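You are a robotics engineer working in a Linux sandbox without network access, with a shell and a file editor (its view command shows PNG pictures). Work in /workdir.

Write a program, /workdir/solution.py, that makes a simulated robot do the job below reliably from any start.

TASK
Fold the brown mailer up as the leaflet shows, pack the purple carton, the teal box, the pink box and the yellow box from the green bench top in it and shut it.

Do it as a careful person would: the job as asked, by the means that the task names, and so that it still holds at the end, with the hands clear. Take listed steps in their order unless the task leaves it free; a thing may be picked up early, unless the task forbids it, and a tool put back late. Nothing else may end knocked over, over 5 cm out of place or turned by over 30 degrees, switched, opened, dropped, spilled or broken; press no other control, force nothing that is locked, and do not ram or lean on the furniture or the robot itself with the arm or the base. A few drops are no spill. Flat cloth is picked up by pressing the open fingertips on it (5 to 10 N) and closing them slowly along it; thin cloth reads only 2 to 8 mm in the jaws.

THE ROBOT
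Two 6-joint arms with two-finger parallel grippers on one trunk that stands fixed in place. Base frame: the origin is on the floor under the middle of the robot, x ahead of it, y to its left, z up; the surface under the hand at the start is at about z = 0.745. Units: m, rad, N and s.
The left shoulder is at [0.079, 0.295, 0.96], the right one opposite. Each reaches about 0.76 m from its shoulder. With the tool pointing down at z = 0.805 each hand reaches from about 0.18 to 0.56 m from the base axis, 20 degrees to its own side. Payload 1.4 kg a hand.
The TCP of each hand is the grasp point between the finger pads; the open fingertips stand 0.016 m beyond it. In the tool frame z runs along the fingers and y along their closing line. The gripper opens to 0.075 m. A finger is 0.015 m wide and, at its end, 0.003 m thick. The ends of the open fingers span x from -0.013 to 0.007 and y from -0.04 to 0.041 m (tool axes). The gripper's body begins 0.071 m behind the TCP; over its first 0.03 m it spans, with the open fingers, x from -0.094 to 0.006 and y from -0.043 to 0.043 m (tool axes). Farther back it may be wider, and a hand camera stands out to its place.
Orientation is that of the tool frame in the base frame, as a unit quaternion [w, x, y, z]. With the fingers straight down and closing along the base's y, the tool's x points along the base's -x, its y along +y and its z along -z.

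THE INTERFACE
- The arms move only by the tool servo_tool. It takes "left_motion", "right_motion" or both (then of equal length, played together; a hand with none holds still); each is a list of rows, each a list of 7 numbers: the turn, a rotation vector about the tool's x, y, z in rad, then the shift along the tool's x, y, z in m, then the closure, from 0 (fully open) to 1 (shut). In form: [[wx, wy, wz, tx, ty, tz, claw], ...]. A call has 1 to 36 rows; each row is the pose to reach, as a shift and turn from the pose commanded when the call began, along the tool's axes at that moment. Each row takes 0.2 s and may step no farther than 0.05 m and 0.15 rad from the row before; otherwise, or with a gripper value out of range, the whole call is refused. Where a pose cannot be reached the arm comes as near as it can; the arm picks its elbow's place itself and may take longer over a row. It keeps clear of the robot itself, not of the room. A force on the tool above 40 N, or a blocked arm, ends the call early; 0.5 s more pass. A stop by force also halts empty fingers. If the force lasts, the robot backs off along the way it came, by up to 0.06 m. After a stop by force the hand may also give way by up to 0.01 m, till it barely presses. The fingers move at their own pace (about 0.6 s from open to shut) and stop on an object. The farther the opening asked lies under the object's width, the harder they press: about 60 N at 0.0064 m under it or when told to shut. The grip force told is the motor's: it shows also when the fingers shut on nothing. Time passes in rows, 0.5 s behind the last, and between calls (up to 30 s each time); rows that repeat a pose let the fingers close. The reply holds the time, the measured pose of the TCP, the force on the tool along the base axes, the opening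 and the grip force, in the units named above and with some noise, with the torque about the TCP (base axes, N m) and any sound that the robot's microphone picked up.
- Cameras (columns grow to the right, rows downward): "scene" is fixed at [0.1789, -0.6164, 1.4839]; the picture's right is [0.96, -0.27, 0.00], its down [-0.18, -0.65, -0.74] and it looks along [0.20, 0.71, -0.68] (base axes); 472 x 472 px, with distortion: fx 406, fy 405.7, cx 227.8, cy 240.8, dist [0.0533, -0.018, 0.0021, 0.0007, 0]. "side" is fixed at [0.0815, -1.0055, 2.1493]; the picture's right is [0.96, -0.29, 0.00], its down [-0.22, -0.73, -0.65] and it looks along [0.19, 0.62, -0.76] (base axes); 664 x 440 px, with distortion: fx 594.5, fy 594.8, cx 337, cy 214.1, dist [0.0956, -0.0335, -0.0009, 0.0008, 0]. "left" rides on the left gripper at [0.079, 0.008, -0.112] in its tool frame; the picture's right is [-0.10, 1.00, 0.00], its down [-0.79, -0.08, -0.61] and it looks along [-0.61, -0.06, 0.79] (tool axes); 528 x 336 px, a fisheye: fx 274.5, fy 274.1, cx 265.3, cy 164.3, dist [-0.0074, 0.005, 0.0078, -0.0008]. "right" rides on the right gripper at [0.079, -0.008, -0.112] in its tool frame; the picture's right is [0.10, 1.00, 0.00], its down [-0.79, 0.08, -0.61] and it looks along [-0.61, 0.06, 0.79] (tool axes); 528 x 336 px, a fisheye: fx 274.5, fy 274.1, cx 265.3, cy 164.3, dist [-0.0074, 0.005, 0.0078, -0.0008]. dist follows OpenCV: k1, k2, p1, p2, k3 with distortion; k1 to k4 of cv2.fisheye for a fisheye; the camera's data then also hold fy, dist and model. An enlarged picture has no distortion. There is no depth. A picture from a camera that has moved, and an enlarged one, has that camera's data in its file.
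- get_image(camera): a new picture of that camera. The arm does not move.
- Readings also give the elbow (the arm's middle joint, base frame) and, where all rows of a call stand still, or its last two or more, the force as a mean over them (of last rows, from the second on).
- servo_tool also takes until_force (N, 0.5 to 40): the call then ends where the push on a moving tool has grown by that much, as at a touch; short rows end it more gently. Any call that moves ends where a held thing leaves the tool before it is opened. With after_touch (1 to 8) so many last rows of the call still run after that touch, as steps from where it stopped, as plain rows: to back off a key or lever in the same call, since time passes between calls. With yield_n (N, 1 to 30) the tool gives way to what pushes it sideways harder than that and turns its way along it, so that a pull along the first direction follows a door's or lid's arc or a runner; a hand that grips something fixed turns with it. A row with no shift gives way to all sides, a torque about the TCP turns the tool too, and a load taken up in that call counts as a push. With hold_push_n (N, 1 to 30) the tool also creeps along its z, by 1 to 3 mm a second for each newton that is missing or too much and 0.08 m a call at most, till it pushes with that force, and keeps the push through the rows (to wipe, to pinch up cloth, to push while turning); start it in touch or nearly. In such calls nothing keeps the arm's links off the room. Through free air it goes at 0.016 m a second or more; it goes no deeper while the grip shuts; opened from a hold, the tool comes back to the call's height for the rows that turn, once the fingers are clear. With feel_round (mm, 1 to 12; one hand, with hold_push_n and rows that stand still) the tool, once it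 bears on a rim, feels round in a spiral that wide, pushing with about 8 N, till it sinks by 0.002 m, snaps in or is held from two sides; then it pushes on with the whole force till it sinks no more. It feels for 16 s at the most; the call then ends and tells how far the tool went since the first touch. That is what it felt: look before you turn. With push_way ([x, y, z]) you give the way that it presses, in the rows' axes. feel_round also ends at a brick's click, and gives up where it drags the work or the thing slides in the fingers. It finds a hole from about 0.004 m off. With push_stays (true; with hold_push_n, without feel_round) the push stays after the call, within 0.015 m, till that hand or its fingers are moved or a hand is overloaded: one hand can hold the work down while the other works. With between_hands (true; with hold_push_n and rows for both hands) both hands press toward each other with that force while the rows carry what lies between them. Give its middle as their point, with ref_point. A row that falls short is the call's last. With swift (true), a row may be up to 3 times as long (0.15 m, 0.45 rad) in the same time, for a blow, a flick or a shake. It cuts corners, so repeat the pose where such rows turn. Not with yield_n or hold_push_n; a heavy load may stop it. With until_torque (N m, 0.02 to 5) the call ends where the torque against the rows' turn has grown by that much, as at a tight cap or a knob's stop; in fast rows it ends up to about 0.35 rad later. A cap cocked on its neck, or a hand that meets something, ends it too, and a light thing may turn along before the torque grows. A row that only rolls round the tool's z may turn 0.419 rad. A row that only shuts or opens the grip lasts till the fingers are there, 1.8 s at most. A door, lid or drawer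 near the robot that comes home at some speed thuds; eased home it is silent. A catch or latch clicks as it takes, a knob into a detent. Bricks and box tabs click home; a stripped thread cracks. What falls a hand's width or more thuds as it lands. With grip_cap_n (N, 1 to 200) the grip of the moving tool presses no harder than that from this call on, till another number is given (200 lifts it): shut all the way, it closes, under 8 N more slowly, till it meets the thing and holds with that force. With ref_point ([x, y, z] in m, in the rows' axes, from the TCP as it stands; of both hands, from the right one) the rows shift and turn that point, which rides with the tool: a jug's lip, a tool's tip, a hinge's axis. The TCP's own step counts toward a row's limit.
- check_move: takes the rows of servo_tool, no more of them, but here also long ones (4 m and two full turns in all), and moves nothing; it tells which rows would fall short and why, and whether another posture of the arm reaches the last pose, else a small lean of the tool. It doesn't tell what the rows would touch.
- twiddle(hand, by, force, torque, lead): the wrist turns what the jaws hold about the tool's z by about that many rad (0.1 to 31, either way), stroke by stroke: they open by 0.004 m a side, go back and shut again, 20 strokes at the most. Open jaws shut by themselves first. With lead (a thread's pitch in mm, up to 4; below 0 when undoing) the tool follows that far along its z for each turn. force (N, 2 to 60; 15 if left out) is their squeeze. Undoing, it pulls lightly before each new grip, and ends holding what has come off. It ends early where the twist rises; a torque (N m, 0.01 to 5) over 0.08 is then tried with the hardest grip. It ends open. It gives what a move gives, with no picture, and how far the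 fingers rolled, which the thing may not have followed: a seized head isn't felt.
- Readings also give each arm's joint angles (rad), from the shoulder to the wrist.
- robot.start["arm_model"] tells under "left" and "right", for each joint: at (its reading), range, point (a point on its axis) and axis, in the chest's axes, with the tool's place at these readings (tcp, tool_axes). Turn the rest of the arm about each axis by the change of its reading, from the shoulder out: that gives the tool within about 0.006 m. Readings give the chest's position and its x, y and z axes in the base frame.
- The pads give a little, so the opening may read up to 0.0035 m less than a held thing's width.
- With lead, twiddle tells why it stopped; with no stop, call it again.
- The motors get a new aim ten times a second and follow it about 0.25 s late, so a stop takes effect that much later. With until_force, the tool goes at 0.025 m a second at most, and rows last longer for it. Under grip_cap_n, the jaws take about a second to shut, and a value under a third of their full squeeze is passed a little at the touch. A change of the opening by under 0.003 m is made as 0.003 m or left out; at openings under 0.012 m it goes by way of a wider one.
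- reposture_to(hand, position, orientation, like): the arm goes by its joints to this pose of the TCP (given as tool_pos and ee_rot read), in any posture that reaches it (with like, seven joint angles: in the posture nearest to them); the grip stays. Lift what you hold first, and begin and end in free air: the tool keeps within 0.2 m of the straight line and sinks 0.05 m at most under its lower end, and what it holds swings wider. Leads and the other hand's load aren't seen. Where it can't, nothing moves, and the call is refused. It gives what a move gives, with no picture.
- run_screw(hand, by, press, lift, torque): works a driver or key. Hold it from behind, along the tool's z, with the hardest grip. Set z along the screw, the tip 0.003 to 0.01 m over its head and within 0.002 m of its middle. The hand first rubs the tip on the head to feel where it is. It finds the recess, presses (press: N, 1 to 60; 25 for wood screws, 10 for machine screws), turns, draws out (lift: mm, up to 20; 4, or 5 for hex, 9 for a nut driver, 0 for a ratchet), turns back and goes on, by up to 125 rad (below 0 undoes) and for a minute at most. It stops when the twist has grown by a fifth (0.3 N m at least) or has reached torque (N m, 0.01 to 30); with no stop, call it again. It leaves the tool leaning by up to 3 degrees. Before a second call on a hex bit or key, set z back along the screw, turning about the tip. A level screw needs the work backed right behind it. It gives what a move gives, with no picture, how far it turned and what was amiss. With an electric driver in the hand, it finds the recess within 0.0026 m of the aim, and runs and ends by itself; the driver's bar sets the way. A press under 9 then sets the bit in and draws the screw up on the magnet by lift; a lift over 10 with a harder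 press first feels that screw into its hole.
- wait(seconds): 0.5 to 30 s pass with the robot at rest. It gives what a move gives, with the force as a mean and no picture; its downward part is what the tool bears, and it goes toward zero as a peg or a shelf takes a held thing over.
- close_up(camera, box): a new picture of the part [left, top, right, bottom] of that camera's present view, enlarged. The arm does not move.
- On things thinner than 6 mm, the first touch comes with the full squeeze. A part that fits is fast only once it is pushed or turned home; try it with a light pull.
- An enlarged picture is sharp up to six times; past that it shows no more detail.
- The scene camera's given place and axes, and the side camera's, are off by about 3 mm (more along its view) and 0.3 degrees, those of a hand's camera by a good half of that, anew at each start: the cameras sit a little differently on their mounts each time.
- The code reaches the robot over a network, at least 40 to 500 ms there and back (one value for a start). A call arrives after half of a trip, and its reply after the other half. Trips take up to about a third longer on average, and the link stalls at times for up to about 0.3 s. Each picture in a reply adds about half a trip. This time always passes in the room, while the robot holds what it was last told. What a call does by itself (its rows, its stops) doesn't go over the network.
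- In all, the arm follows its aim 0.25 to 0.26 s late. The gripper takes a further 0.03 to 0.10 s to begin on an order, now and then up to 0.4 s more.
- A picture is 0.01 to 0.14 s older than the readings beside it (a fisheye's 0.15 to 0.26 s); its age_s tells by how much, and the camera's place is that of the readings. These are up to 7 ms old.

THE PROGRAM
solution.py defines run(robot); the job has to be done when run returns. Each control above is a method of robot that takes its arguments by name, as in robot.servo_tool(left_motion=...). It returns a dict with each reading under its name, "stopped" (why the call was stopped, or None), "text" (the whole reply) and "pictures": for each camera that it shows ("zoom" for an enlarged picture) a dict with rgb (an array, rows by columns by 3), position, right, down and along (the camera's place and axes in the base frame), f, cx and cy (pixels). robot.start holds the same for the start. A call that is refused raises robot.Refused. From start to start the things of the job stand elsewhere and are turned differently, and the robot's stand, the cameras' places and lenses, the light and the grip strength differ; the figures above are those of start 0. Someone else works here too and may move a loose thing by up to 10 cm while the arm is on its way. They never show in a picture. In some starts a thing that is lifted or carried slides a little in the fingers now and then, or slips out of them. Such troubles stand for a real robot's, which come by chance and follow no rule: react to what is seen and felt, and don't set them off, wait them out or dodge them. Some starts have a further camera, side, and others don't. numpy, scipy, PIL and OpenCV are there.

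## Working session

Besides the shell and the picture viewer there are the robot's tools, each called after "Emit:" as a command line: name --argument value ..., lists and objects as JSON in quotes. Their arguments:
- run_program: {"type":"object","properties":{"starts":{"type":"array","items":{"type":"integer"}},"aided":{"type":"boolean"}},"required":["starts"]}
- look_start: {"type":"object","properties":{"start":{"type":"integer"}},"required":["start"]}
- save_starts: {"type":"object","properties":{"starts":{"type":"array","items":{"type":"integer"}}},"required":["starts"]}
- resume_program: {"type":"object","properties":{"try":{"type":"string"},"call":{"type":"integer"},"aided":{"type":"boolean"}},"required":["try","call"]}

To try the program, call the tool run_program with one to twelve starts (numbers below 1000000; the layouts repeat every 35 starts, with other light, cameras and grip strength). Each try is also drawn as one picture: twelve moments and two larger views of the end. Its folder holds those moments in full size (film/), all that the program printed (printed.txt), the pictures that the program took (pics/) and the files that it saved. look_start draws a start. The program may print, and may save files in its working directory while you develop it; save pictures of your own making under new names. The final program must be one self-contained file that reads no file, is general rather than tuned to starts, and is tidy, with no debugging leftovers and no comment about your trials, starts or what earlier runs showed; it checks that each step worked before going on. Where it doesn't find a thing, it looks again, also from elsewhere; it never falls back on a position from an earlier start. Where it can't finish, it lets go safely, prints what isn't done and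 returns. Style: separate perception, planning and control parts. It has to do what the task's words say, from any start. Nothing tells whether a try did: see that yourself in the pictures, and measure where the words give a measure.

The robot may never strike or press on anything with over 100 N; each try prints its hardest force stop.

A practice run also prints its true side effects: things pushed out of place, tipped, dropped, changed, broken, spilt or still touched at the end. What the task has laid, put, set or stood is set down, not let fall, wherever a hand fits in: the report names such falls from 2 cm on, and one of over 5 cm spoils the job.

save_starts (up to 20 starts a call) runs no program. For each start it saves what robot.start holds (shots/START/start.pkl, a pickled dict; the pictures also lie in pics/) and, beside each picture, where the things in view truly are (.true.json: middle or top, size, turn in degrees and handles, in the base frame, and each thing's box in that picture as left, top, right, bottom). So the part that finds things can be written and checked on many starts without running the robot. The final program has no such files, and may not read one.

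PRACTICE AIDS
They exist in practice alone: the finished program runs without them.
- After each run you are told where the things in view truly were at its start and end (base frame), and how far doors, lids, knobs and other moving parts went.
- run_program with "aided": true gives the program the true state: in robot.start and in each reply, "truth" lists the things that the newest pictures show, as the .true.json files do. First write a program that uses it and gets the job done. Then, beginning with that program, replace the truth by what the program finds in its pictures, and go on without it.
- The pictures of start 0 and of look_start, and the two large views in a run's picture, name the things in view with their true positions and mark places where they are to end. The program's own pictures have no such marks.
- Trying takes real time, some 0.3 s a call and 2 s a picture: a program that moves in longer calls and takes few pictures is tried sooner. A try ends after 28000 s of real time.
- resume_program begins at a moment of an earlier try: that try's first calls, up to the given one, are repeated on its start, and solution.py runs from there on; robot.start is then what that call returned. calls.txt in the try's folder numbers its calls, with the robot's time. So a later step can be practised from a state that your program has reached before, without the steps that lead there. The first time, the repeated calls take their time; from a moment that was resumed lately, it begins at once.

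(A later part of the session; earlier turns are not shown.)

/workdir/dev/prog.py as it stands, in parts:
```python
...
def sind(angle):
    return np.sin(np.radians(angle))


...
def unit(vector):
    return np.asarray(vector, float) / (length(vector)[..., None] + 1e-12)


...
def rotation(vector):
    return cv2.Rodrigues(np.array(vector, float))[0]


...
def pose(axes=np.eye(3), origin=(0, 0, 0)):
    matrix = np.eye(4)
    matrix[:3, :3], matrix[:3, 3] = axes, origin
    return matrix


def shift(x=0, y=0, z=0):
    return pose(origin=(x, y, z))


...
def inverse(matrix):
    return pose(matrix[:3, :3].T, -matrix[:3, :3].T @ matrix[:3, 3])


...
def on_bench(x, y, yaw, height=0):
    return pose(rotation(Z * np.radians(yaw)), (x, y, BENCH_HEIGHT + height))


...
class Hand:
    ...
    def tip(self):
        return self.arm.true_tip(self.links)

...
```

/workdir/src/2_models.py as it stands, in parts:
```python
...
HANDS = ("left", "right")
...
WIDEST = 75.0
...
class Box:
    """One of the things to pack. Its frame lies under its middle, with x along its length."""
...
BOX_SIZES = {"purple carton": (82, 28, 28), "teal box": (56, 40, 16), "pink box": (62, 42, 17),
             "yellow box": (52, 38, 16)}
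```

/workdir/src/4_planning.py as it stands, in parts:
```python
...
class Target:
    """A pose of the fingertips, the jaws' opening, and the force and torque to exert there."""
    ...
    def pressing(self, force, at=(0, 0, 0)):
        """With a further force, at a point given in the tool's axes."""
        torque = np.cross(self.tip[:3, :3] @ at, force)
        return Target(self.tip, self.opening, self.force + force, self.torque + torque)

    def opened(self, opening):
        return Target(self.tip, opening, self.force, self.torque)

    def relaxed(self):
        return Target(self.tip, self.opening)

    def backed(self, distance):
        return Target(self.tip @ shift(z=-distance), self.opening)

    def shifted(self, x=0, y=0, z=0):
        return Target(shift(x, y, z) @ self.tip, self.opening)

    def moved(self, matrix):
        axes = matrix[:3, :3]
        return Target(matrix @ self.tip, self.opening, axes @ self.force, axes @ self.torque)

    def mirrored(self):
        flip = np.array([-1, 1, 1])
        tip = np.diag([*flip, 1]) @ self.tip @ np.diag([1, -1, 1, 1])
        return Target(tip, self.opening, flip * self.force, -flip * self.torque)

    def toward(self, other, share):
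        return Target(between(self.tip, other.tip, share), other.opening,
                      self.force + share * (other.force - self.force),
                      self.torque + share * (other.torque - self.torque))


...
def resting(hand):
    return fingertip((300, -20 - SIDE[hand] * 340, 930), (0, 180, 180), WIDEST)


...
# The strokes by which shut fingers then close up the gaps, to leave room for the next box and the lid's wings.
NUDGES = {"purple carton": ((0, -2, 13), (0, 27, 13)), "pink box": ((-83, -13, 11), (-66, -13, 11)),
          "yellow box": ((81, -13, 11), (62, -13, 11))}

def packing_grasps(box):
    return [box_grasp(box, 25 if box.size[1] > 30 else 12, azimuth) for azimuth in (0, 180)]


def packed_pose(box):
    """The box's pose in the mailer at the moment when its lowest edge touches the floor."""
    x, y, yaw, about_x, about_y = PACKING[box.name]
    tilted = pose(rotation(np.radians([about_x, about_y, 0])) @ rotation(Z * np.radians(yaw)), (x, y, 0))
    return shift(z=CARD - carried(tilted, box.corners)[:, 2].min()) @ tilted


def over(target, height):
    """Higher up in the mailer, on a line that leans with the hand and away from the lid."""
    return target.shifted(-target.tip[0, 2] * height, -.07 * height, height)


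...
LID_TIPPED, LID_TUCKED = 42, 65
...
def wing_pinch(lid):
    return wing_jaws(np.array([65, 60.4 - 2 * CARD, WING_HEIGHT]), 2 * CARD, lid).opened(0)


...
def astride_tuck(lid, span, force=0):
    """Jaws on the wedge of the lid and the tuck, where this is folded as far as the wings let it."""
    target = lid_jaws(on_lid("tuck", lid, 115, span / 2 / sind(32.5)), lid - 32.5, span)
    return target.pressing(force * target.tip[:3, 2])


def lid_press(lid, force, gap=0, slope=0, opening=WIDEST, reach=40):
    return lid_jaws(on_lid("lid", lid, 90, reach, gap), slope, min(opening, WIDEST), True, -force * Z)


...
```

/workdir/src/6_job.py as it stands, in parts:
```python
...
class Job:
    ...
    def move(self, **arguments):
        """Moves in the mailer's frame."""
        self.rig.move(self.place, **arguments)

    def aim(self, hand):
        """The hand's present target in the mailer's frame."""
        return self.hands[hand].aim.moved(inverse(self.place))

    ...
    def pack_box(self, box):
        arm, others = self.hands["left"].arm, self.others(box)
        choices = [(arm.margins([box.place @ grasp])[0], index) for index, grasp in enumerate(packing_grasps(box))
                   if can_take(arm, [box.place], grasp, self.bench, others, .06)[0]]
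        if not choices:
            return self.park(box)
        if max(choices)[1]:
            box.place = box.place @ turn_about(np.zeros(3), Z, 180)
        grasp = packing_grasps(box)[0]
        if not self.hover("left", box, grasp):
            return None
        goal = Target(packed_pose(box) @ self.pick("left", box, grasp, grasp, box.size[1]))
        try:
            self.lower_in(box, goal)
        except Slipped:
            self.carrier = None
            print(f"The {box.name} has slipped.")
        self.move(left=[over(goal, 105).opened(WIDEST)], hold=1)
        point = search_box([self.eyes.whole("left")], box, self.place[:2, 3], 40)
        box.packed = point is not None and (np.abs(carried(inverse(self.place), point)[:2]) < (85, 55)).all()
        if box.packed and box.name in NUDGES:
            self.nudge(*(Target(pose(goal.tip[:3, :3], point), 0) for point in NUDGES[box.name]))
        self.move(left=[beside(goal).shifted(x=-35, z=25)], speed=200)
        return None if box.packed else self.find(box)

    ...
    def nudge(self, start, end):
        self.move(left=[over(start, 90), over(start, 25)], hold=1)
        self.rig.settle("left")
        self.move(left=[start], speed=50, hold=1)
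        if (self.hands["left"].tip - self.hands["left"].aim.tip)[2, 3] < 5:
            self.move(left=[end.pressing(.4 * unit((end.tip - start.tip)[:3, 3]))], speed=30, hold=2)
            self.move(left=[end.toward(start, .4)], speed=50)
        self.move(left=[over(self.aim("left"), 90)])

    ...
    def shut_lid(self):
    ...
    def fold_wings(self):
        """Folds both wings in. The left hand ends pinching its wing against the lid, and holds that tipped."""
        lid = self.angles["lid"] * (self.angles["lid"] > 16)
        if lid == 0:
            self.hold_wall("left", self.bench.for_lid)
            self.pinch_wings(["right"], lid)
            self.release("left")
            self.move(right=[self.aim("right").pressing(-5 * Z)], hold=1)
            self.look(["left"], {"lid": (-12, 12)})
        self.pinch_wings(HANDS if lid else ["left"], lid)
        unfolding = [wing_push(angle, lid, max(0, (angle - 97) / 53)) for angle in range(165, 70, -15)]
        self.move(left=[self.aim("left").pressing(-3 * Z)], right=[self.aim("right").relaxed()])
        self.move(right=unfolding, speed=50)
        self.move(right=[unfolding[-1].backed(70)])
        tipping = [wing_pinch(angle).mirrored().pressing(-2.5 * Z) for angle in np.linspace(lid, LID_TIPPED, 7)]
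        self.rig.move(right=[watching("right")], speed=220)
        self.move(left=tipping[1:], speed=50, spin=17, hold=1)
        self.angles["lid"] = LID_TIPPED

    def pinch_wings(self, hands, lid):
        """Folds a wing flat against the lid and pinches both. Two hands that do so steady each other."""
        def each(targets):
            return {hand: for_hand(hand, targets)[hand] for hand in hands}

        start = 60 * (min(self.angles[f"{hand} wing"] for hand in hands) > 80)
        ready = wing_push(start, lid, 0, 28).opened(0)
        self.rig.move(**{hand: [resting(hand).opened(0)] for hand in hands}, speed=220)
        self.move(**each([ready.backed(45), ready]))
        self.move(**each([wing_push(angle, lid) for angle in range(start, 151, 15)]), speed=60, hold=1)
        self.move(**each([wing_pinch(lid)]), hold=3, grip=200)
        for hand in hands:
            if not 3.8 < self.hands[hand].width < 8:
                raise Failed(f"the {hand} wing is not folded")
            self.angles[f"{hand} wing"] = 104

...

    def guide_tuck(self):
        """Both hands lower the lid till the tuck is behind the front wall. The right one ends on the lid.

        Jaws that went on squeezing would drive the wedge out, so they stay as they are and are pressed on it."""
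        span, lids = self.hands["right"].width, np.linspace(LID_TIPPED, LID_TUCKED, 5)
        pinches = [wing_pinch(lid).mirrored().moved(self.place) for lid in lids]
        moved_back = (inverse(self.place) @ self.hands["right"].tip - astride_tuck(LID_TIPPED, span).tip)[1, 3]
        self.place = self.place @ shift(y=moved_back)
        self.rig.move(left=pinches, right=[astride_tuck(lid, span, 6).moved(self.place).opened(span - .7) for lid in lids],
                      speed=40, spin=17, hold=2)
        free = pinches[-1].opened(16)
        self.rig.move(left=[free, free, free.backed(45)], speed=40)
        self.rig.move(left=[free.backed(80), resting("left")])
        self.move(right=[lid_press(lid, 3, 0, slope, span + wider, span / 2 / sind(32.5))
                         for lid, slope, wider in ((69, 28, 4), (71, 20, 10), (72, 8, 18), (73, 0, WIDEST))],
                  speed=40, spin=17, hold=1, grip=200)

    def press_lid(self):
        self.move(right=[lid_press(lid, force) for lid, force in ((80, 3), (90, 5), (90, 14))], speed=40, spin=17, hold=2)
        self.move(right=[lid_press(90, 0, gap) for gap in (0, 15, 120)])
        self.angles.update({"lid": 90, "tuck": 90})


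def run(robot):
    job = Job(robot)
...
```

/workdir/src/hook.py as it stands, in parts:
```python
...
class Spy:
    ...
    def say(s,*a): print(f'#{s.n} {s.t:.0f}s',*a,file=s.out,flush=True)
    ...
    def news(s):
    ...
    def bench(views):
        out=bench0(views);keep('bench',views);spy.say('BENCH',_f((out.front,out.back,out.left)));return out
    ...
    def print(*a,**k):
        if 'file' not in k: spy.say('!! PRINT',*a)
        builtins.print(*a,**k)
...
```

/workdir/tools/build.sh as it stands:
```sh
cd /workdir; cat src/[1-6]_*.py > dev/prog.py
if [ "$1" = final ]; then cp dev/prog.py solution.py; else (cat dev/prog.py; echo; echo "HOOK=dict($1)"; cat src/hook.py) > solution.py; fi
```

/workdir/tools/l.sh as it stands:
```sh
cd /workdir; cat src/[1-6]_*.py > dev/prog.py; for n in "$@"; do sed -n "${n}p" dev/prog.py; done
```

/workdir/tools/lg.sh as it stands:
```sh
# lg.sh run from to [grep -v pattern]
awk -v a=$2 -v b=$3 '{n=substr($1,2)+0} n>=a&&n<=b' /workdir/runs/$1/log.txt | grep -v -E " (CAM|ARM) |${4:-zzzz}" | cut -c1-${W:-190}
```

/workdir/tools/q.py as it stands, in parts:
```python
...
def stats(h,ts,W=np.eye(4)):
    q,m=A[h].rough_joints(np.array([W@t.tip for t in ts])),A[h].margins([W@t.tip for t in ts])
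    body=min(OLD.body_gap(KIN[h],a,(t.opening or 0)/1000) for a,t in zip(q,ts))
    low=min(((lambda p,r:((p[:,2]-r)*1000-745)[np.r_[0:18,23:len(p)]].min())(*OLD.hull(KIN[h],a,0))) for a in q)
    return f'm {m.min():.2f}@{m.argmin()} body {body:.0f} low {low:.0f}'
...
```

```bash
cd /workdir && python3 - <<'E'
import sys; sys.path.insert(0,'tools'); from ed import *
cut(4,"NUDGES = ","def packing_grasps",'''# Each has its start, its end and how much further the fingers lean, to reach down along the wall.
NUDGES = {"purple carton": ((0, -2, 13), (0, 27, 13), 0), "pink box": ((-87, -13, 11), (-66, -13, 11), 6),
          "yellow box": ((83, -13, 11), (63, -13, 11), -2)}


''')
sub(4,"def over(target, height):",'''def nudging(box):
    start, end, lean = NUDGES[box.name]
    axes = rotation(Y * np.radians(lean)) @ (packed_pose(box) @ packing_grasps(box)[0])[:3, :3]
    return Target(pose(axes, start), 0), Target(pose(axes, end), 0)


def over(target, height):''')
sub(6,"self.nudge(*(Target(pose(goal.tip[:3, :3], point), 0) for point in NUDGES[box.name]))","self.nudge(*nudging(box))")
cut(6,'''        if (self.hands["left"].tip - self.hands["left"].aim.tip)[2, 3] < 5:''','''        self.move(left=[over(self.aim("left"), 90)])''','''        on_top = (self.hands["left"].tip - self.hands["left"].aim.tip)[2, 3] > 5        # then they drag the box
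        self.move(left=[end.pressing((2 if on_top else .4) * unit((end.tip - start.tip)[:3, 3]))], speed=30, hold=2)
        self.move(left=[end.shifted(z=12) if on_top else end.toward(start, .4)], speed=50)
''')
cut(6,"    def guide_tuck(self):","    def press_lid(self):",'''    def guide_tuck(self):
        """Both hands lower the lid till the tuck is behind the front wall. The right one ends on the lid.

        Jaws that went on squeezing would drive the wedge out, so they stay as they are and are pressed on it."""
        right, span, lids = self.hands["right"], self.hands["right"].width, np.linspace(LID_TIPPED, LID_TUCKED, 5)
        pinches = [wing_pinch(lid).mirrored().moved(self.place).opened(12 * (lid > 57)) for lid in lids]
        pushed_back = (inverse(self.place) @ right.tip - astride_tuck(LID_TIPPED, span).tip)[1, 3]
        self.place = self.place @ shift(y=pushed_back)

        def on_wedge(lid, force):
            return astride_tuck(lid, span, force).moved(self.place).opened(span - .7)

        self.rig.move(left=pinches, right=[on_wedge(lid, 6) for lid in lids], speed=40, spin=17, hold=2)
        for further in (5, 10):
            if (right.tip - on_wedge(LID_TUCKED, 0).tip)[2, 3] > 2:
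                self.rig.move(right=[on_wedge(LID_TUCKED + further, 6)], speed=40, spin=17, hold=2)
        free = pinches[-1].opened(16)
        self.rig.move(left=[free, free, free.backed(45)], speed=40)
        self.rig.move(left=[free.backed(80), resting("left")])
        self.move(right=[lid_press(lid, 3, 0, slope, span + wider, span / 2 / sind(32.5))
                         for lid, slope, wider in ((71, 28, 4), (72, 20, 10), (73, 8, 18), (74, 0, WIDEST))],
                  speed=40, spin=17, hold=1, grip=200)

''')
E
sh tools/l.sh >/dev/null; cat > /tmp/t1.py <<'E'
import sys; sys.path.insert(0,'/workdir/tools')
from q import *
for y in (0,-66,-100):
  W=on_bench(387,y,-90)
  for n in NUDGES:
    b=Box(n,BOX_SIZES[n]); s,e=nudging(b)
    print(y,n,stats('left',[over(s,90),over(s,25),s,e,over(e,90)],W), s.tip[:3,2].round(2))
E
python3 /tmp/t1.py; sh tools/build.sh "first=7,resume=('076_start20',482)"
```

```text
0 purple carton m 1.04@4 body 116 low 80 [ 0.21  0.35 -0.91]
0 pink box m 0.63@4 body 47 low 68 [-0.26  0.42 -0.87]
0 yellow box m 1.10@0 body 47 low 69 [ 0.23  0.42 -0.88]
-66 purple carton m 0.91@4 body 116 low 80 [ 0.21  0.35 -0.91]
-66 pink box m 0.42@4 body 47 low 68 [-0.26  0.42 -0.87]
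-66 yellow box m 0.95@0 body 47 low 69 [ 0.23  0.42 -0.88]
-100 purple carton m 0.83@4 body 116 low 80 [ 0.21  0.35 -0.91]
-100 pink box m 0.26@4 body 47 low 68 [-0.26  0.42 -0.87]
-100 yellow box m 0.74@2 body 47 low 69 [ 0.23  0.42 -0.88]
```

Emit:
resume_program --try "076_start20" --call 482 --aided true

```text
start 20: the program ran to its end; ended at 1131 s after 78 calls; force stops 0; side effects: none; picture: runs/078_start20/film.png
truly, at the start (base frame, m): brown mailer middle [0.465, 0.114, 0.746], turned -84.0 degrees; purple carton middle [0.407, -0.202, 0.759], turned 76.0 degrees; brown mailer inside top [0.469, 0.114, 0.748], turned -84.0 degrees; teal box middle [0.658, -0.095, 0.753], turned -136.0 degrees; pink box middle [0.584, 0.352, 0.753], turned -18.0 degrees; yellow box middle [0.467, 0.416, 0.753], turned 24.0 degrees; brown mailer right front ear middle [0.385, -0.016, 0.746], turned to -0.0 degrees (shut 90.0, open 0.0); brown mailer right wall top middle [0.481, -0.055, 0.746], turned to 0.0 degrees (shut 90.0, open 0.0); brown mailer right inner wall middle [0.485, -0.092, 0.746], turned to 0.0 degrees (shut 90.0, open 0.0); brown mailer right outer wall middle [0.478, -0.018, 0.746], turned to -0.0 degrees (shut 90.0, open 0.0); brown mailer front wall middle [0.372, 0.105, 0.746], turned to 0.0 degrees (shut 90.0, open 0.0); brown mailer right back ear middle [0.568, 0.002, 0.746], turned to 0.0 degrees (shut 90.0, open 0.0); brown mailer left front ear middle [0.361, 0.226, 0.746], turned to -0.0 degrees (shut 90.0, open 0.0); brown mailer left inner wall middle [0.444, 0.32, 0.746], turned to 0.0 degrees (shut 90.0, open 0.0); brown mailer back wall middle [0.557, 0.123, 0.746], turned to -0.0 degrees (shut 90.0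, open 0.0); brown mailer left wall top middle [0.448, 0.283, 0.746], turned to 0.0 degrees (shut 90.0, open 0.0)
truly, at the end (base frame, m): brown mailer middle [0.419, -0.008, 0.746], turned -92.0 degrees; purple carton middle [0.461, -0.003, 0.762], turned -2.0 degrees; brown mailer inside top [0.423, -0.009, 0.748], turned -92.0 degrees; teal box middle [0.403, -0.005, 0.756], turned -95.0 degrees; pink box middle [0.403, 0.053, 0.756], turned -93.0 degrees; yellow box middle [0.4, -0.048, 0.756], turned 83.0 degrees; brown mailer right wall top middle [0.415, -0.104, 0.815], turned to 78.0 degrees (shut 90.0, open 0.0); brown mailer left wall top middle [0.422, 0.087, 0.815], turned to 81.5 degrees (shut 90.0, open 0.0); brown mailer right front ear middle [0.382, -0.102, 0.779], turned to 89.5 degrees (shut 90.0, open 0.0); brown mailer right outer wall middle [0.415, -0.107, 0.781], turned to 89.7 degrees (shut 90.0, open 0.0); brown mailer right lid wing middle [0.417, -0.09, 0.787], turned to 103.0 degrees (shut 90.0, open 0.0); brown mailer right inner wall middle [0.415, -0.1, 0.782], turned to 101.3 degrees (shut 90.0, open 0.0); brown mailer left front ear middle [0.389, 0.088, 0.779], turned to 89.5 degrees (shut 90.0, open 0.0); brown mailer left outer wall middle [0.422, 0.09, 0.781], turned to 89.7 degrees (shut 90.0, open 0.0); brown mailer left inner wall middle [0.422, 0.083, 0.782], turned to 97.8 degrees (shut 90.0, open 0.0); brown mailer left lid wing middle [0.422, 0.062, 0.793], turned to 130.0 degrees (shut 90.0, open 0.0)
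truly, parts that move: brown mailer right front ear turns from 90 (shut) to 0 (open) degrees: -0 at the start, -0 to 89.6 on the way, 89.5 at the end; brown mailer right wall top turns from 90 (shut) to 0 (open) degrees: 0 at the start, 0 to 78.6 on the way, 78 at the end; brown mailer right inner wall turns from 90 (shut) to 0 (open) degrees: 0 at the start, 0 to 101.3 on the way, 101.3 at the end; brown mailer right outer wall turns from 90 (shut) to 0 (open) degrees: -0 at the start, -0 to 89.7 on the way, 89.7 at the end; brown mailer front wall turns from 90 (shut) to 0 (open) degrees: 0 at the start, 0 to 89.6 on the way, 89.3 at the end; brown mailer right back ear turns from 90 (shut) to 0 (open) degrees: 0 at the start, 0 to 89.5 on the way, 89.5 at the end; brown mailer left front ear turns from 90 (shut) to 0 (open) degrees: -0 at the start, -0 to 89.9 on the way, 89.5 at the end; brown mailer left inner wall turns from 90 (shut) to 0 (open) degrees: 0 at the start, 0 to 99 on the way, 97.8 at the end
```

```bash
cd /workdir; W=210 sh tools/lg.sh 078_start20 518 600
```

```text
#518 1056s fold_wings l(-65 23 108)e(-2 -2 1)F(0 0 -2)w5.3 | b=91 lid=40 ye(37 -14 14 -5 1)
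#522 1057s LOOK put_tuck_in d(-0.4 2.8 0.4) lid=40/41 tuck=5/-1 mis 0.016 0.2s 
#523 1062s fold_tuck r(30 -6 205)e(-5 -1 -1) | 
#524 1063s fold_tuck r(30 -14 196)e(1 1 -2) | 
#525 1066s push_over l(-59 22 108)e(-1 -3 -1)F(0 0 -2)w5.4 r(30 -28 169)e(-1 3 8)F(-0 -0 -3) | lid=43 tuck=18 ye(37 -15 11 -5 0)
#526 1068s push_over l(-59 22 108)e(1 -3 -1)F(0 -2 -2)w5.4 r(30 -26 142)e(-0 -4 -3)F(0 3 -5) | tuck=66
#527 1069s push_over l(-59 22 108)e(-0 -2 -1)F(-0 -3 -2)w5.4 r(30 -17 123)e(0 1 -1)F(-0 5 -3) | tuck=101
#528 1072s fold_tuck l(-59 22 108)e(-1 -2 -2)F(0 0 -2)w6.0 r(30 -13 118)e(0 2 -3)F(-0 1 -5)w44.8 | tuck=115 M(415 -8 1 -90 0)
#529 1075s guide_tuck l(-65 9 90)e(-1 1 2) r(30 -28 88)e(-2 5 3)F(-0 3 -5) | Lwing=165 lid=63 tuck=112 M(420 -5 1 -89 0) ye(40 -17 11 -6 0)
#530 1078s guide_tuck r(30 -29 81)e(-2 10 8)r(3 1 -1)F(-0 4 -5) | M(425 -5 2 -89 0)
#531 1080s guide_tuck l(-107 -5 100)e(-2 1 1) | Lwing=103 lid=70 tuck=106 M(428 -4 1 -89 0)
#532 1086s guide_tuck l(-319 -118 185)e(-1 5 -2) | pi(-63 -20 11 0 0)
#533 1089s guide_tuck r(30 -49 91)e(-2 5 -1)F(0 0 -3) | tuck=103 M(422 -7 1 -91 0)
#534 1091s press_lid r(30 -53 71)e(-2 5 5)F(0 0 -14) | Lwing=106 lid=82 tuck=97 M(419 -8 1 -92 0)
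#535 1094s press_lid r(30 -53 191)e(-0 -0 -3) | Lwing=108
#536 1097s shut_lid l(-199 -101 230)e(-1 1 2) r(171 -96 230)e(-2 2 4) | 
#542 1100s LOOK shut_lid d(0.3 2.3 0.2) lid=83/82 tuck=88/97 mis 0.005 0.3s 
#543 1105s shut_lid r(30 -53 126)e(0 -4 1) | 
#544 1108s press_lid r(30 -53 71)e(-0 -3 5)F(0 0 -14) | Lwing=111
#545 1111s press_lid r(30 -53 191)e(-3 3 -5) | Lwing=115 lid=84
#546 1113s shut_lid r(172 -96 230)e(-1 3 4) | 
#551 1114s LOOK shut_lid d(1.4 2.1 0.1) lid=85/84 tuck=87/95 mis 0.005 0.3s 
#552 1120s shut_lid r(30 -53 126)e(0 -4 2) | 
#553 1123s press_lid r(30 -53 71)e(1 -2 -5)F(0 0 -14) | Lwing=130 lid=91 tuck=88
#554 1125s press_lid r(30 -53 191)e(-4 5 -2) | 
#555 1127s shut_lid r(171 -97 230)e(-1 3 5) | 
#560 1129s LOOK shut_lid d(1.4 2.1 0.6) lid=90/91 tuck=85/88 mis 0.005 0.3s 
#560 1129s == END  {'Rfe': 90, 'Rtop': 78, 'Rinner': 101, 'Router': 90, 'f': 89, 'Rbe': 90, 'Lfe': 90, 'Linner': 98, 'b': 91, 'Ltop': 82, 'Louter': 90, 'Lbe': 90, 'Lwing': 130, 'lid': 91, 'tuck': 88, 'Rwing': 1
```

```bash
cd /workdir && python3 - <<'E'
import sys; sys.path.insert(0,'tools'); from ed import *
sub(4,"    return target.pressing(force * target.tip[:3, 2])","    return target.pressing(force * unit(target.tip[:3, 2] - 1.5 * Z))       # steeply, or the mailer would slide")
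E
cat > scr/tf.py <<'E'
g0=job.guide_tuck; n=[0]
def g(n=n,g0=g0):
    n[0]+=1
    if n[0]>1: return g0()
    free=job.aim('right').relaxed().opened(75)
    job.move(right=[free,free,free,free.shifted(z=60)],grip=200)
    p=[wing_pinch(l).mirrored().opened(12*(l>57)) for l in (50,58,65)]
    job.move(left=p,speed=40,spin=17,hold=1)
    job.move(right=[lid_press(64,0,20),lid_press(66,3)],speed=40,hold=1)
    f=p[-1].opened(16)
    job.move(left=[f,f,f.backed(45)],speed=40); job.move(left=[f.backed(80)]); rig.move(left=[resting('left')])
job.guide_tuck=g
try: job.shut_lid()
except Failed as e: print('STOP',e)
spy.say('== END',spy.news())
E
sh tools/build.sh "resume=('076_start20',482),script=open('/workdir/scr/tf.py').read()"
```

```text
(no output)
```

Emit:
resume_program --try "076_start20" --call 482 --aided true

```text
start 20: the program ran to its end; ended at 1205 s after 107 calls; force stops 0; side effects: none; picture: runs/079_start20/film.png
truly, at the start (base frame, m): brown mailer middle [0.465, 0.114, 0.746], turned -84.0 degrees; purple carton middle [0.407, -0.202, 0.759], turned 76.0 degrees; brown mailer inside top [0.469, 0.114, 0.748], turned -84.0 degrees; teal box middle [0.658, -0.095, 0.753], turned -136.0 degrees; pink box middle [0.584, 0.352, 0.753], turned -18.0 degrees; yellow box middle [0.467, 0.416, 0.753], turned 24.0 degrees; brown mailer right front ear middle [0.385, -0.016, 0.746], turned to -0.0 degrees (shut 90.0, open 0.0); brown mailer right wall top middle [0.481, -0.055, 0.746], turned to 0.0 degrees (shut 90.0, open 0.0); brown mailer right inner wall middle [0.485, -0.092, 0.746], turned to 0.0 degrees (shut 90.0, open 0.0); brown mailer right outer wall middle [0.478, -0.018, 0.746], turned to -0.0 degrees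 (shut 90.0, open 0.0); brown mailer front wall middle [0.372, 0.105, 0.746], turned to 0.0 degrees (shut 90.0, open 0.0); brown mailer right back ear middle [0.568, 0.002, 0.746], turned to 0.0 degrees (shut 90.0, open 0.0); brown mailer left front ear middle [0.361, 0.226, 0.746], turned to -0.0 degrees (shut 90.0, open 0.0); brown mailer left inner wall middle [0.444, 0.32, 0.746], turned to 0.0 degrees (shut 90.0, open 0.0); brown mailer back wall middle [0.557, 0.123, 0.746], turned to -0.0 degrees (shut 90.0, open 0.0); brown mailer left wall top middle [0.448, 0.283, 0.746], turned to 0.0 degrees (shut 90.0, open 0.0)
truly, at the end (base frame, m): brown mailer middle [0.465, 0.046, 0.746], turned -93.0 degrees; purple carton middle [0.508, 0.053, 0.762], turned -3.0 degrees; brown mailer inside top [0.469, 0.046, 0.748], turned -93.0 degrees; teal box middle [0.449, 0.054, 0.756], turned -97.0 degrees; pink box middle [0.453, 0.112, 0.756], turned -96.0 degrees; yellow box middle [0.447, 0.009, 0.756], turned 83.0 degrees; brown mailer tuck flap middle [0.412, 0.049, 0.887], turned to 59.7 degrees (shut 90.0, open 0.0); brown mailer left lid wing middle [0.469, 0.127, 0.837], turned to 103.2 degrees (shut 90.0, open 0.0); brown mailer left wall top middle [0.469, 0.141, 0.815], turned to 81.6 degrees (shut 90.0, open 0.0); brown mailer left front ear middle [0.436, 0.143, 0.779], turned to 89.5 degrees (shut 90.0, open 0.0); brown mailer right lid wing middle [0.461, -0.035, 0.837], turned to 103.4 degrees (shut 90.0, open 0.0); brown mailer right wall top middle [0.46, -0.049, 0.815], turned to 78.1 degrees (shut 90.0, open 0.0); brown mailer lid middle [0.482, 0.045, 0.855], turned to 44.9 degrees (shut 90.0, open 0.0); brown mailer left outer wall middle [0.469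, 0.145, 0.781], turned to 89.7 degrees (shut 90.0, open 0.0); brown mailer left inner wall middle [0.469, 0.138, 0.782], turned to 97.7 degrees (shut 90.0, open 0.0); brown mailer front wall middle [0.406, 0.049, 0.78], turned to 89.6 degrees (shut 90.0, open 0.0)
truly, parts that move: brown mailer right front ear turns from 90 (shut) to 0 (open) degrees: -0 at the start, -0 to 89.5 on the way, 89.5 at the end; brown mailer right wall top turns from 90 (shut) to 0 (open) degrees: 0 at the start, 0 to 78.6 on the way, 78.1 at the end; brown mailer right inner wall turns from 90 (shut) to 0 (open) degrees: 0 at the start, 0 to 101.2 on the way, 101.2 at the end; brown mailer right outer wall turns from 90 (shut) to 0 (open) degrees: -0 at the start, -0 to 89.7 on the way, 89.7 at the end; brown mailer front wall turns from 90 (shut) to 0 (open) degrees: 0 at the start, 0 to 89.6 on the way, 89.6 at the end; brown mailer right back ear turns from 90 (shut) to 0 (open) degrees: 0 at the start, 0 to 89.5 on the way, 89.5 at the end; brown mailer left front ear turns from 90 (shut) to 0 (open) degrees: -0 at the start, -0 to 90 on the way, 89.5 at the end; brown mailer left inner wall turns from 90 (shut) to 0 (open) degrees: 0 at the start, 0 to 98.8 on the way, 97.7 at the end
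Trying again: the right wing is not folded.
Trying again: the left wing is not folded.
Trying again: the left wing is not folded.
STOP the lid is not shut
```

```bash
cd /workdir; W=190 sh tools/lg.sh 079_start20 528 700 | sed -E 's/ (pu|te|pi|ye)\([^)]*\)//g'
```

```text
#528 1070s push_over l(-59 22 108)e(1 -3 0)F(-0 -3 -2)w5.4 r(30 -17 123)e(2 -0 -2)F(0 5 -3) | tuck=99
#529 1072s fold_tuck l(-59 22 108)e(0 -3 -1)F(0 0 -2)w6.0 r(30 -13 118)e(-0 1 -2)F(0 0 -5)w43.5 | tuck=115 M(414 -6 1 -90 0)
#530 1074s put_tuck_in r(30 -13 178)e(-7 5 4) | tuck=61
#531 1076s put_tuck_in l(-65 11 90)e(2 3 11) | Lwing=163 lid=50 M(415 -2 1 -88 0)
#532 1080s put_tuck_in r(30 -46 101)e(-1 1 3)F(0 0 -3) | Lwing=165 lid=63
#533 1082s put_tuck_in l(-107 -2 100)e(-2 1 1) | Lwing=103 M(415 1 1 -88 0)
#534 1083s put_tuck_in l(-139 -13 108)e(-4 1 2) | 
#535 1088s put_tuck_in l(-316 -114 185)e(0 4 -3) | 
#536 1091s press_lid r(30 -53 71)e(-3 -0 6)F(0 0 -14) | Lwing=106 lid=82
#537 1093s press_lid r(30 -53 191)e(-1 -1 -5) | Lwing=103 lid=47 M(410 3 1 -89 0)
#538 1097s shut_lid l(-196 -98 230)e(-1 2 3) r(174 -92 230)e(-1 3 4) | 
#543 1098s LOOK shut_lid d(0.5 1.1 -0.4) lid=48/47 tuck=59/60 mis 0.003 0.4s 
#544 1104s pinch_wings l(-311 -106 185)e(-1 1 -2)w33.0 r(369 -111 185)e(-1 -0 -2) | 
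#545 1110s pinch_wings l(-123 23 108)e(2 -6 -4) r(123 23 108)e(-1 -5 -4) | 
#546 1113s pinch_wings l(-72 19 104)e(-0 8 9)F(1 1 1) r(72 19 104)e(1 9 8)F(-1 1 1) | Lwing=138 lid=38 Rwing=132 M(421 5 1 -89 0)
#547 1114s pinch_wings l(-65 19 103)e(-7 10 5)w4.4 r(65 19 103)e(7 9 4)w3.6 | Lwing=172 lid=50 Rwing=172 M(430 6 2 -90 0)
#547 1114s !! PRINT Trying again: the right wing is not folded.
#548 1115s let_go l(-65 19 103)e(-7 10 5)w4.4 r(65 19 103)e(7 9 4)w3.7 | 
#549 1117s let_go l(-121 2 118)e(-6 8 7) | Lwing=104 M(427 18 5 -91 2)
#550 1122s let_go l(-311 -106 185)e(-2 5 -2) | 
#551 1124s let_go r(121 2 118)e(3 8 5) | lid=46 Rwing=104 M(429 20 1 -91 0)
#552 1129s let_go r(369 -111 185)e(-1 4 -3) | 
#553 1132s shut_lid l(-191 -92 230)e(-1 1 2) r(179 -94 230)e(-0 2 -3) | 
#559 1135s LOOK shut_lid d(0.1 1.5 0.6) lid=48/46 tuck=60/60 mis 0.011 0.3s 
#560 1140s pinch_wings l(-292 -131 185)e(0 -1 -2) r(388 -123 185)e(-1 -0 -2) | 
#561 1146s pinch_wings l(-123 23 108)e(3 -4 -3) r(123 23 108)e(-1 -2 -0) | 
#562 1149s pinch_wings l(-72 20 104)e(-2 8 8)F(1 1 1) r(72 20 104)e(1 7 7)F(-1 1 1) | Lwing=133 lid=38 Rwing=131 M(440 21 2 -91 0)
#563 1150s pinch_wings l(-65 19 104)e(-7 9 4)w3.8 r(65 19 104)e(8 11 3)w4.1 | Lwing=172 lid=49 Rwing=172 M(447 19 2 -90 0)
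#563 1150s !! PRINT Trying again: the left wing is not folded.
#564 1151s let_go l(-65 19 104)e(-7 9 4)w3.8 r(65 19 104)e(8 11 3)w4.0 | 
#565 1153s let_go l(-121 2 119)e(-8 10 5) | Lwing=104 M(445 32 5 -92 2)
#566 1158s let_go l(-292 -131 185)e(-1 4 -3) | 
#567 1160s let_go r(121 2 119)e(2 7 5) | lid=45 Rwing=104 M(446 36 1 -92 0)
#568 1164s let_go r(388 -123 185)e(-1 3 -3) | 
#569 1168s shut_lid l(-172 -115 230)e(-0 2 3) r(198 -110 230)e(-1 1 -3) | 
#574 1169s LOOK shut_lid d(0.3 2.1 0.9) lid=46/45 tuck=60/60 mis 0.013 0.5s 
#575 1175s pinch_wings l(-274 -152 185)e(-1 -0 -2) r(406 -136 185)e(-1 -0 -3) | 
#576 1180s pinch_wings l(-124 24 109)e(3 -6 -4) r(124 24 109)e(-2 -3 -3) | 
#577 1183s pinch_wings l(-71 21 105)e(-2 7 8)F(1 1 1) r(71 21 105)e(1 7 7)F(-1 1 1) | Lwing=134 lid=36 Rwing=131 M(457 36 1 -91 0)
#578 1184s pinch_wings l(-65 20 105)e(-5 6 5)w3.8 r(65 20 105)e(8 12 6)w5.2 | Lwing=172 lid=47 Rwing=172 M(464 34 2 -90 0)
#578 1184s !! PRINT Trying again: the left wing is not folded.
#579 1185s let_go l(-65 20 105)e(-5 6 5)w3.8 r(65 20 105)e(8 12 6)w5.1 | 
#580 1187s let_go l(-121 4 121)e(-6 9 6) | Lwing=104 M(463 41 2 -92 0)
#581 1192s let_go l(-274 -152 185)e(-1 6 -2) | 
#582 1194s let_go r(121 4 121)e(2 3 3) | lid=45 Rwing=104 M(465 46 1 -93 0)
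#583 1198s let_go r(406 -136 185)e(-1 5 -2) | 
#584 1202s shut_lid l(-154 -134 230)e(-2 2 3) r(216 -125 230)e(-1 2 -2) | 
#589 1203s LOOK shut_lid d(-0.4 2.2 1.1) lid=46/45 tuck=59/60 mis 0.013 0.3s 
#589 1203s !! PRINT STOP the lid is not shut
#589 1203s == END 
```

```bash
cd /workdir && python3 - <<'E'
import sys; sys.path.insert(0,'tools'); from ed import *
sub(6,'''        self.pinch_wings(HANDS if lid else ["left"], lid)
''','''            self.pinch_wings(["left"], lid)
        else:
            self.pinch_wings(HANDS, lid)
            self.place = self.bench.for_lid
            self.move(left=[wing_pinch(lid).mirrored()], right=[wing_pinch(lid)], speed=40, spin=17, hold=2)
''')
sub(6,"if not 3.8 < self.hands[hand].width < 8:","if not 3.2 < self.hands[hand].width < 8:")
sub(6,'''        pinches = [wing_pinch(lid).mirrored().moved(self.place).opened(12 * (lid > 57)) for lid in lids]
''','''        aside = (self.aim("left").tip - wing_pinch(LID_TIPPED).mirrored().tip)[:3, 3]
        pinches = [wing_pinch(lid).mirrored().shifted(*aside).moved(self.place).opened(12 * (lid > 62)) for lid in lids]
''')
E
sh tools/build.sh "resume=('076_start20',482),script=open('/workdir/scr/tf.py').read()"
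```

```text
(no output)
```

Emit:
resume_program --try "076_start20" --call 482 --aided true

```text
start 20: the program ran to its end; ended at 1194 s after 110 calls; force stops 0; side effects: none; picture: runs/080_start20/film.png
truly, at the start (base frame, m): brown mailer middle [0.465, 0.114, 0.746], turned -84.0 degrees; purple carton middle [0.407, -0.202, 0.759], turned 76.0 degrees; brown mailer inside top [0.469, 0.114, 0.748], turned -84.0 degrees; teal box middle [0.658, -0.095, 0.753], turned -136.0 degrees; pink box middle [0.584, 0.352, 0.753], turned -18.0 degrees; yellow box middle [0.467, 0.416, 0.753], turned 24.0 degrees; brown mailer right front ear middle [0.385, -0.016, 0.746], turned to -0.0 degrees (shut 90.0, open 0.0); brown mailer right wall top middle [0.481, -0.055, 0.746], turned to 0.0 degrees (shut 90.0, open 0.0); brown mailer right inner wall middle [0.485, -0.092, 0.746], turned to 0.0 degrees (shut 90.0, open 0.0); brown mailer right outer wall middle [0.478, -0.018, 0.746], turned to -0.0 degrees (shut 90.0, open 0.0); brown mailer front wall middle [0.372, 0.105, 0.746], turned to 0.0 degrees (shut 90.0, open 0.0); brown mailer right back ear middle [0.568, 0.002, 0.746], turned to 0.0 degrees (shut 90.0, open 0.0); brown mailer left front ear middle [0.361, 0.226, 0.746], turned to -0.0 degrees (shut 90.0, open 0.0); brown mailer left inner wall middle [0.444, 0.32, 0.746], turned to 0.0 degrees (shut 90.0, open 0.0); brown mailer back wall middle [0.557, 0.123, 0.746], turned to -0.0 degrees (shut 90.0, open 0.0); brown mailer left wall top middle [0.448, 0.283, 0.746], turned to 0.0 degrees (shut 90.0, open 0.0)
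truly, at the end (base frame, m): brown mailer middle [0.428, -0.007, 0.746], turned -85.0 degrees; purple carton middle [0.47, 0.004, 0.762], turned 5.0 degrees; brown mailer inside top [0.432, -0.007, 0.748], turned -85.0 degrees; teal box middle [0.415, -0.002, 0.756], turned -87.0 degrees; pink box middle [0.411, 0.053, 0.756], turned -90.0 degrees; yellow box middle [0.416, -0.047, 0.756], turned 89.0 degrees; brown mailer right wall top middle [0.436, -0.102, 0.815], turned to 77.9 degrees (shut 90.0, open 0.0); brown mailer left wall top middle [0.419, 0.088, 0.815], turned to 81.9 degrees (shut 90.0, open 0.0); brown mailer right outer wall middle [0.436, -0.105, 0.781], turned to 89.7 degrees (shut 90.0, open 0.0); brown mailer left front ear middle [0.387, 0.085, 0.779], turned to 89.5 degrees (shut 90.0, open 0.0); brown mailer right lid wing middle [0.436, -0.088, 0.787], turned to 103.1 degrees (shut 90.0, open 0.0); brown mailer right inner wall middle [0.435, -0.098, 0.782], turned to 101.4 degrees (shut 90.0, open 0.0); brown mailer left outer wall middle [0.419, 0.091, 0.781], turned to 89.6 degrees (shut 90.0, open 0.0); brown mailer left inner wall middle [0.42, 0.084, 0.782], turned to 97.5 degrees (shut 90.0, open 0.0); brown mailer left lid wing middle [0.423, 0.063, 0.793], turned to 130.0 degrees (shut 90.0, open 0.0); brown mailer lid middle [0.428, -0.007, 0.812], turned to 91.5 degrees (shut 90.0, open 0.0)
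truly, parts that move: brown mailer right front ear turns from 90 (shut) to 0 (open) degrees: -0 at the start, -0 to 89.5 on the way, 89.5 at the end; brown mailer right wall top turns from 90 (shut) to 0 (open) degrees: 0 at the start, 0 to 78.6 on the way, 77.9 at the end; brown mailer right inner wall turns from 90 (shut) to 0 (open) degrees: 0 at the start, 0 to 101.4 on the way, 101.4 at the end; brown mailer right outer wall turns from 90 (shut) to 0 (open) degrees: -0 at the start, -0 to 89.7 on the way, 89.7 at the end; brown mailer front wall turns from 90 (shut) to 0 (open) degrees: 0 at the start, 0 to 89.6 on the way, 89.4 at the end; brown mailer right back ear turns from 90 (shut) to 0 (open) degrees: 0 at the start, 0 to 89.5 on the way, 89.5 at the end; brown mailer left front ear turns from 90 (shut) to 0 (open) degrees: -0 at the start, -0 to 89.8 on the way, 89.5 at the end; brown mailer left inner wall turns from 90 (shut) to 0 (open) degrees: 0 at the start, 0 to 98.7 on the way, 97.5 at the end
```

```bash
cd /workdir; W=190 sh tools/lg.sh 080_start20 543 700 | sed -E 's/ (pu|te|pi|ye)\([^)]*\)//g' | head -36
```

```text
#543 1098s LOOK shut_lid d(0.9 2.0 0.6) lid=48/47 tuck=58/60 mis 0.004 0.4s 
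#544 1103s pinch_wings l(-313 -103 185)e(-1 -1 -2)w33.0 r(367 -119 185)e(-0 0 -3) | 
#545 1109s pinch_wings l(-123 23 108)e(2 -4 -2) r(123 23 108)e(-1 -6 -5) | 
#546 1112s pinch_wings l(-72 19 104)e(-0 7 9)F(1 1 1) r(72 19 104)e(1 7 7)F(-1 1 1) | Lwing=140 lid=38 Rwing=131 M(421 5 1 -89 0)
#547 1113s pinch_wings l(-65 19 103)e(-7 10 5)w4.8 r(65 19 103)e(5 7 3)w3.6 | Lwing=172 lid=49 Rwing=172 M(429 6 2 -91 0)
#548 1115s fold_wings l(-65 19 103)e(-8 9 6)w4.7 r(65 19 103)e(6 7 3)w3.6 | M(422 -4 2 -92 0)
#549 1116s fold_wings l(-65 19 103)e(-7 10 6)F(0 0 -3)w4.7 r(65 19 103)e(6 7 3)w3.6 | 
#550 1119s fold_wings r(97 18 102)e(-0 0 1) | Rwing=103 M(426 -12 6 -90 2)
#551 1120s fold_wings r(162 -2 120)e(2 9 5) | 
#552 1123s fold_wings r(170 -89 230)e(-5 8 -1) |
#553 1126s fold_wings l(-65 23 108)e(-4 11 6)r(3 1 1)F(0 0 -2)w4.1 | lid=44
#557 1127s LOOK put_tuck_in d(-2.8 3.2 1.7) lid=44/44 tuck=56/60 mis 0.008 0.2s 
#558 1132s fold_tuck r(30 -31 170)e(-3 1 -1) | 
#559 1133s fold_tuck r(30 -30 158)e(-1 1 2) | 
#560 1134s push_over l(-68 2 108)e(-4 11 8)r(3 0 1)F(0 -1 -2)w4.1 r(30 -26 142)e(-1 3 -2)F(-0 1 -3) | tuck=77
#561 1136s push_over l(-68 2 108)e(-4 12 7)F(-0 -1 -2)w4.1 r(30 -17 123)e(0 3 6)F(-0 2 -1) | tuck=104
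#562 1139s fold_tuck l(-68 2 108)e(-5 9 4)F(0 0 -2)w5.3 r(30 -13 118)e(1 2 -2)F(0 0 -5)w41.7 | tuck=115 M(431 -8 1 -85 0) ye(37 -15 1
#563 1142s guide_tuck l(-68 -12 90)e(-3 2 -0) r(30 -29 90)e(5 -3 -4)F(0 1 -6) | Lwing=158 lid=68 tuck=109
#564 1144s guide_tuck l(-110 -25 100)e(-1 0 1) | Lwing=103 tuck=106
#565 1150s guide_tuck l(-326 -120 185)e(-1 6 -1) | 
#566 1153s guide_tuck r(30 -51 92)e(-0 3 -5)F(0 0 -3) | lid=73 tuck=102 M(428 -7 1 -85 0)
#567 1156s press_lid r(30 -53 71)e(-1 1 5)F(0 0 -14) | Lwing=106 lid=82 tuck=97
#568 1158s press_lid r(30 -53 191)e(-1 -1 -4) | Lwing=108
#569 1162s shut_lid l(-206 -108 230)e(1 3 5) r(164 -118 230)e(-2 3 3) | 
#574 1163s LOOK shut_lid d(1.1 2.5 0.2) lid=82/82 tuck=90/97 mis 0.005 0.3s 
#575 1168s shut_lid r(30 -53 126)e(-1 -4 1) | 
#576 1171s press_lid r(30 -53 71)e(-1 -5 4)F(0 0 -14) | Lwing=112
#577 1174s press_lid r(30 -53 191)e(-6 5 -0) | Lwing=115 lid=85 tuck=95
#578 1176s shut_lid r(159 -126 230)e(-1 2 4) | 
#583 1178s LOOK shut_lid d(1.1 2.5 0.4) lid=85/85 tuck=90/95 mis 0.005 0.3s 
#584 1183s shut_lid r(30 -53 126)e(-0 -1 2) | 
#585 1186s press_lid r(30 -53 71)e(1 -4 -5)F(0 0 -14) | Lwing=130 lid=92 tuck=88
#586 1188s press_lid r(30 -53 191)e(-5 4 -1) | 
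#587 1191s shut_lid r(159 -126 230)e(-1 3 4) | 
#592 1192s LOOK shut_lid d(0.9 1.1 0.5) lid=90/92 tuck=90/88 mis 0.005 0.3s 
#592 1192s == END 
```

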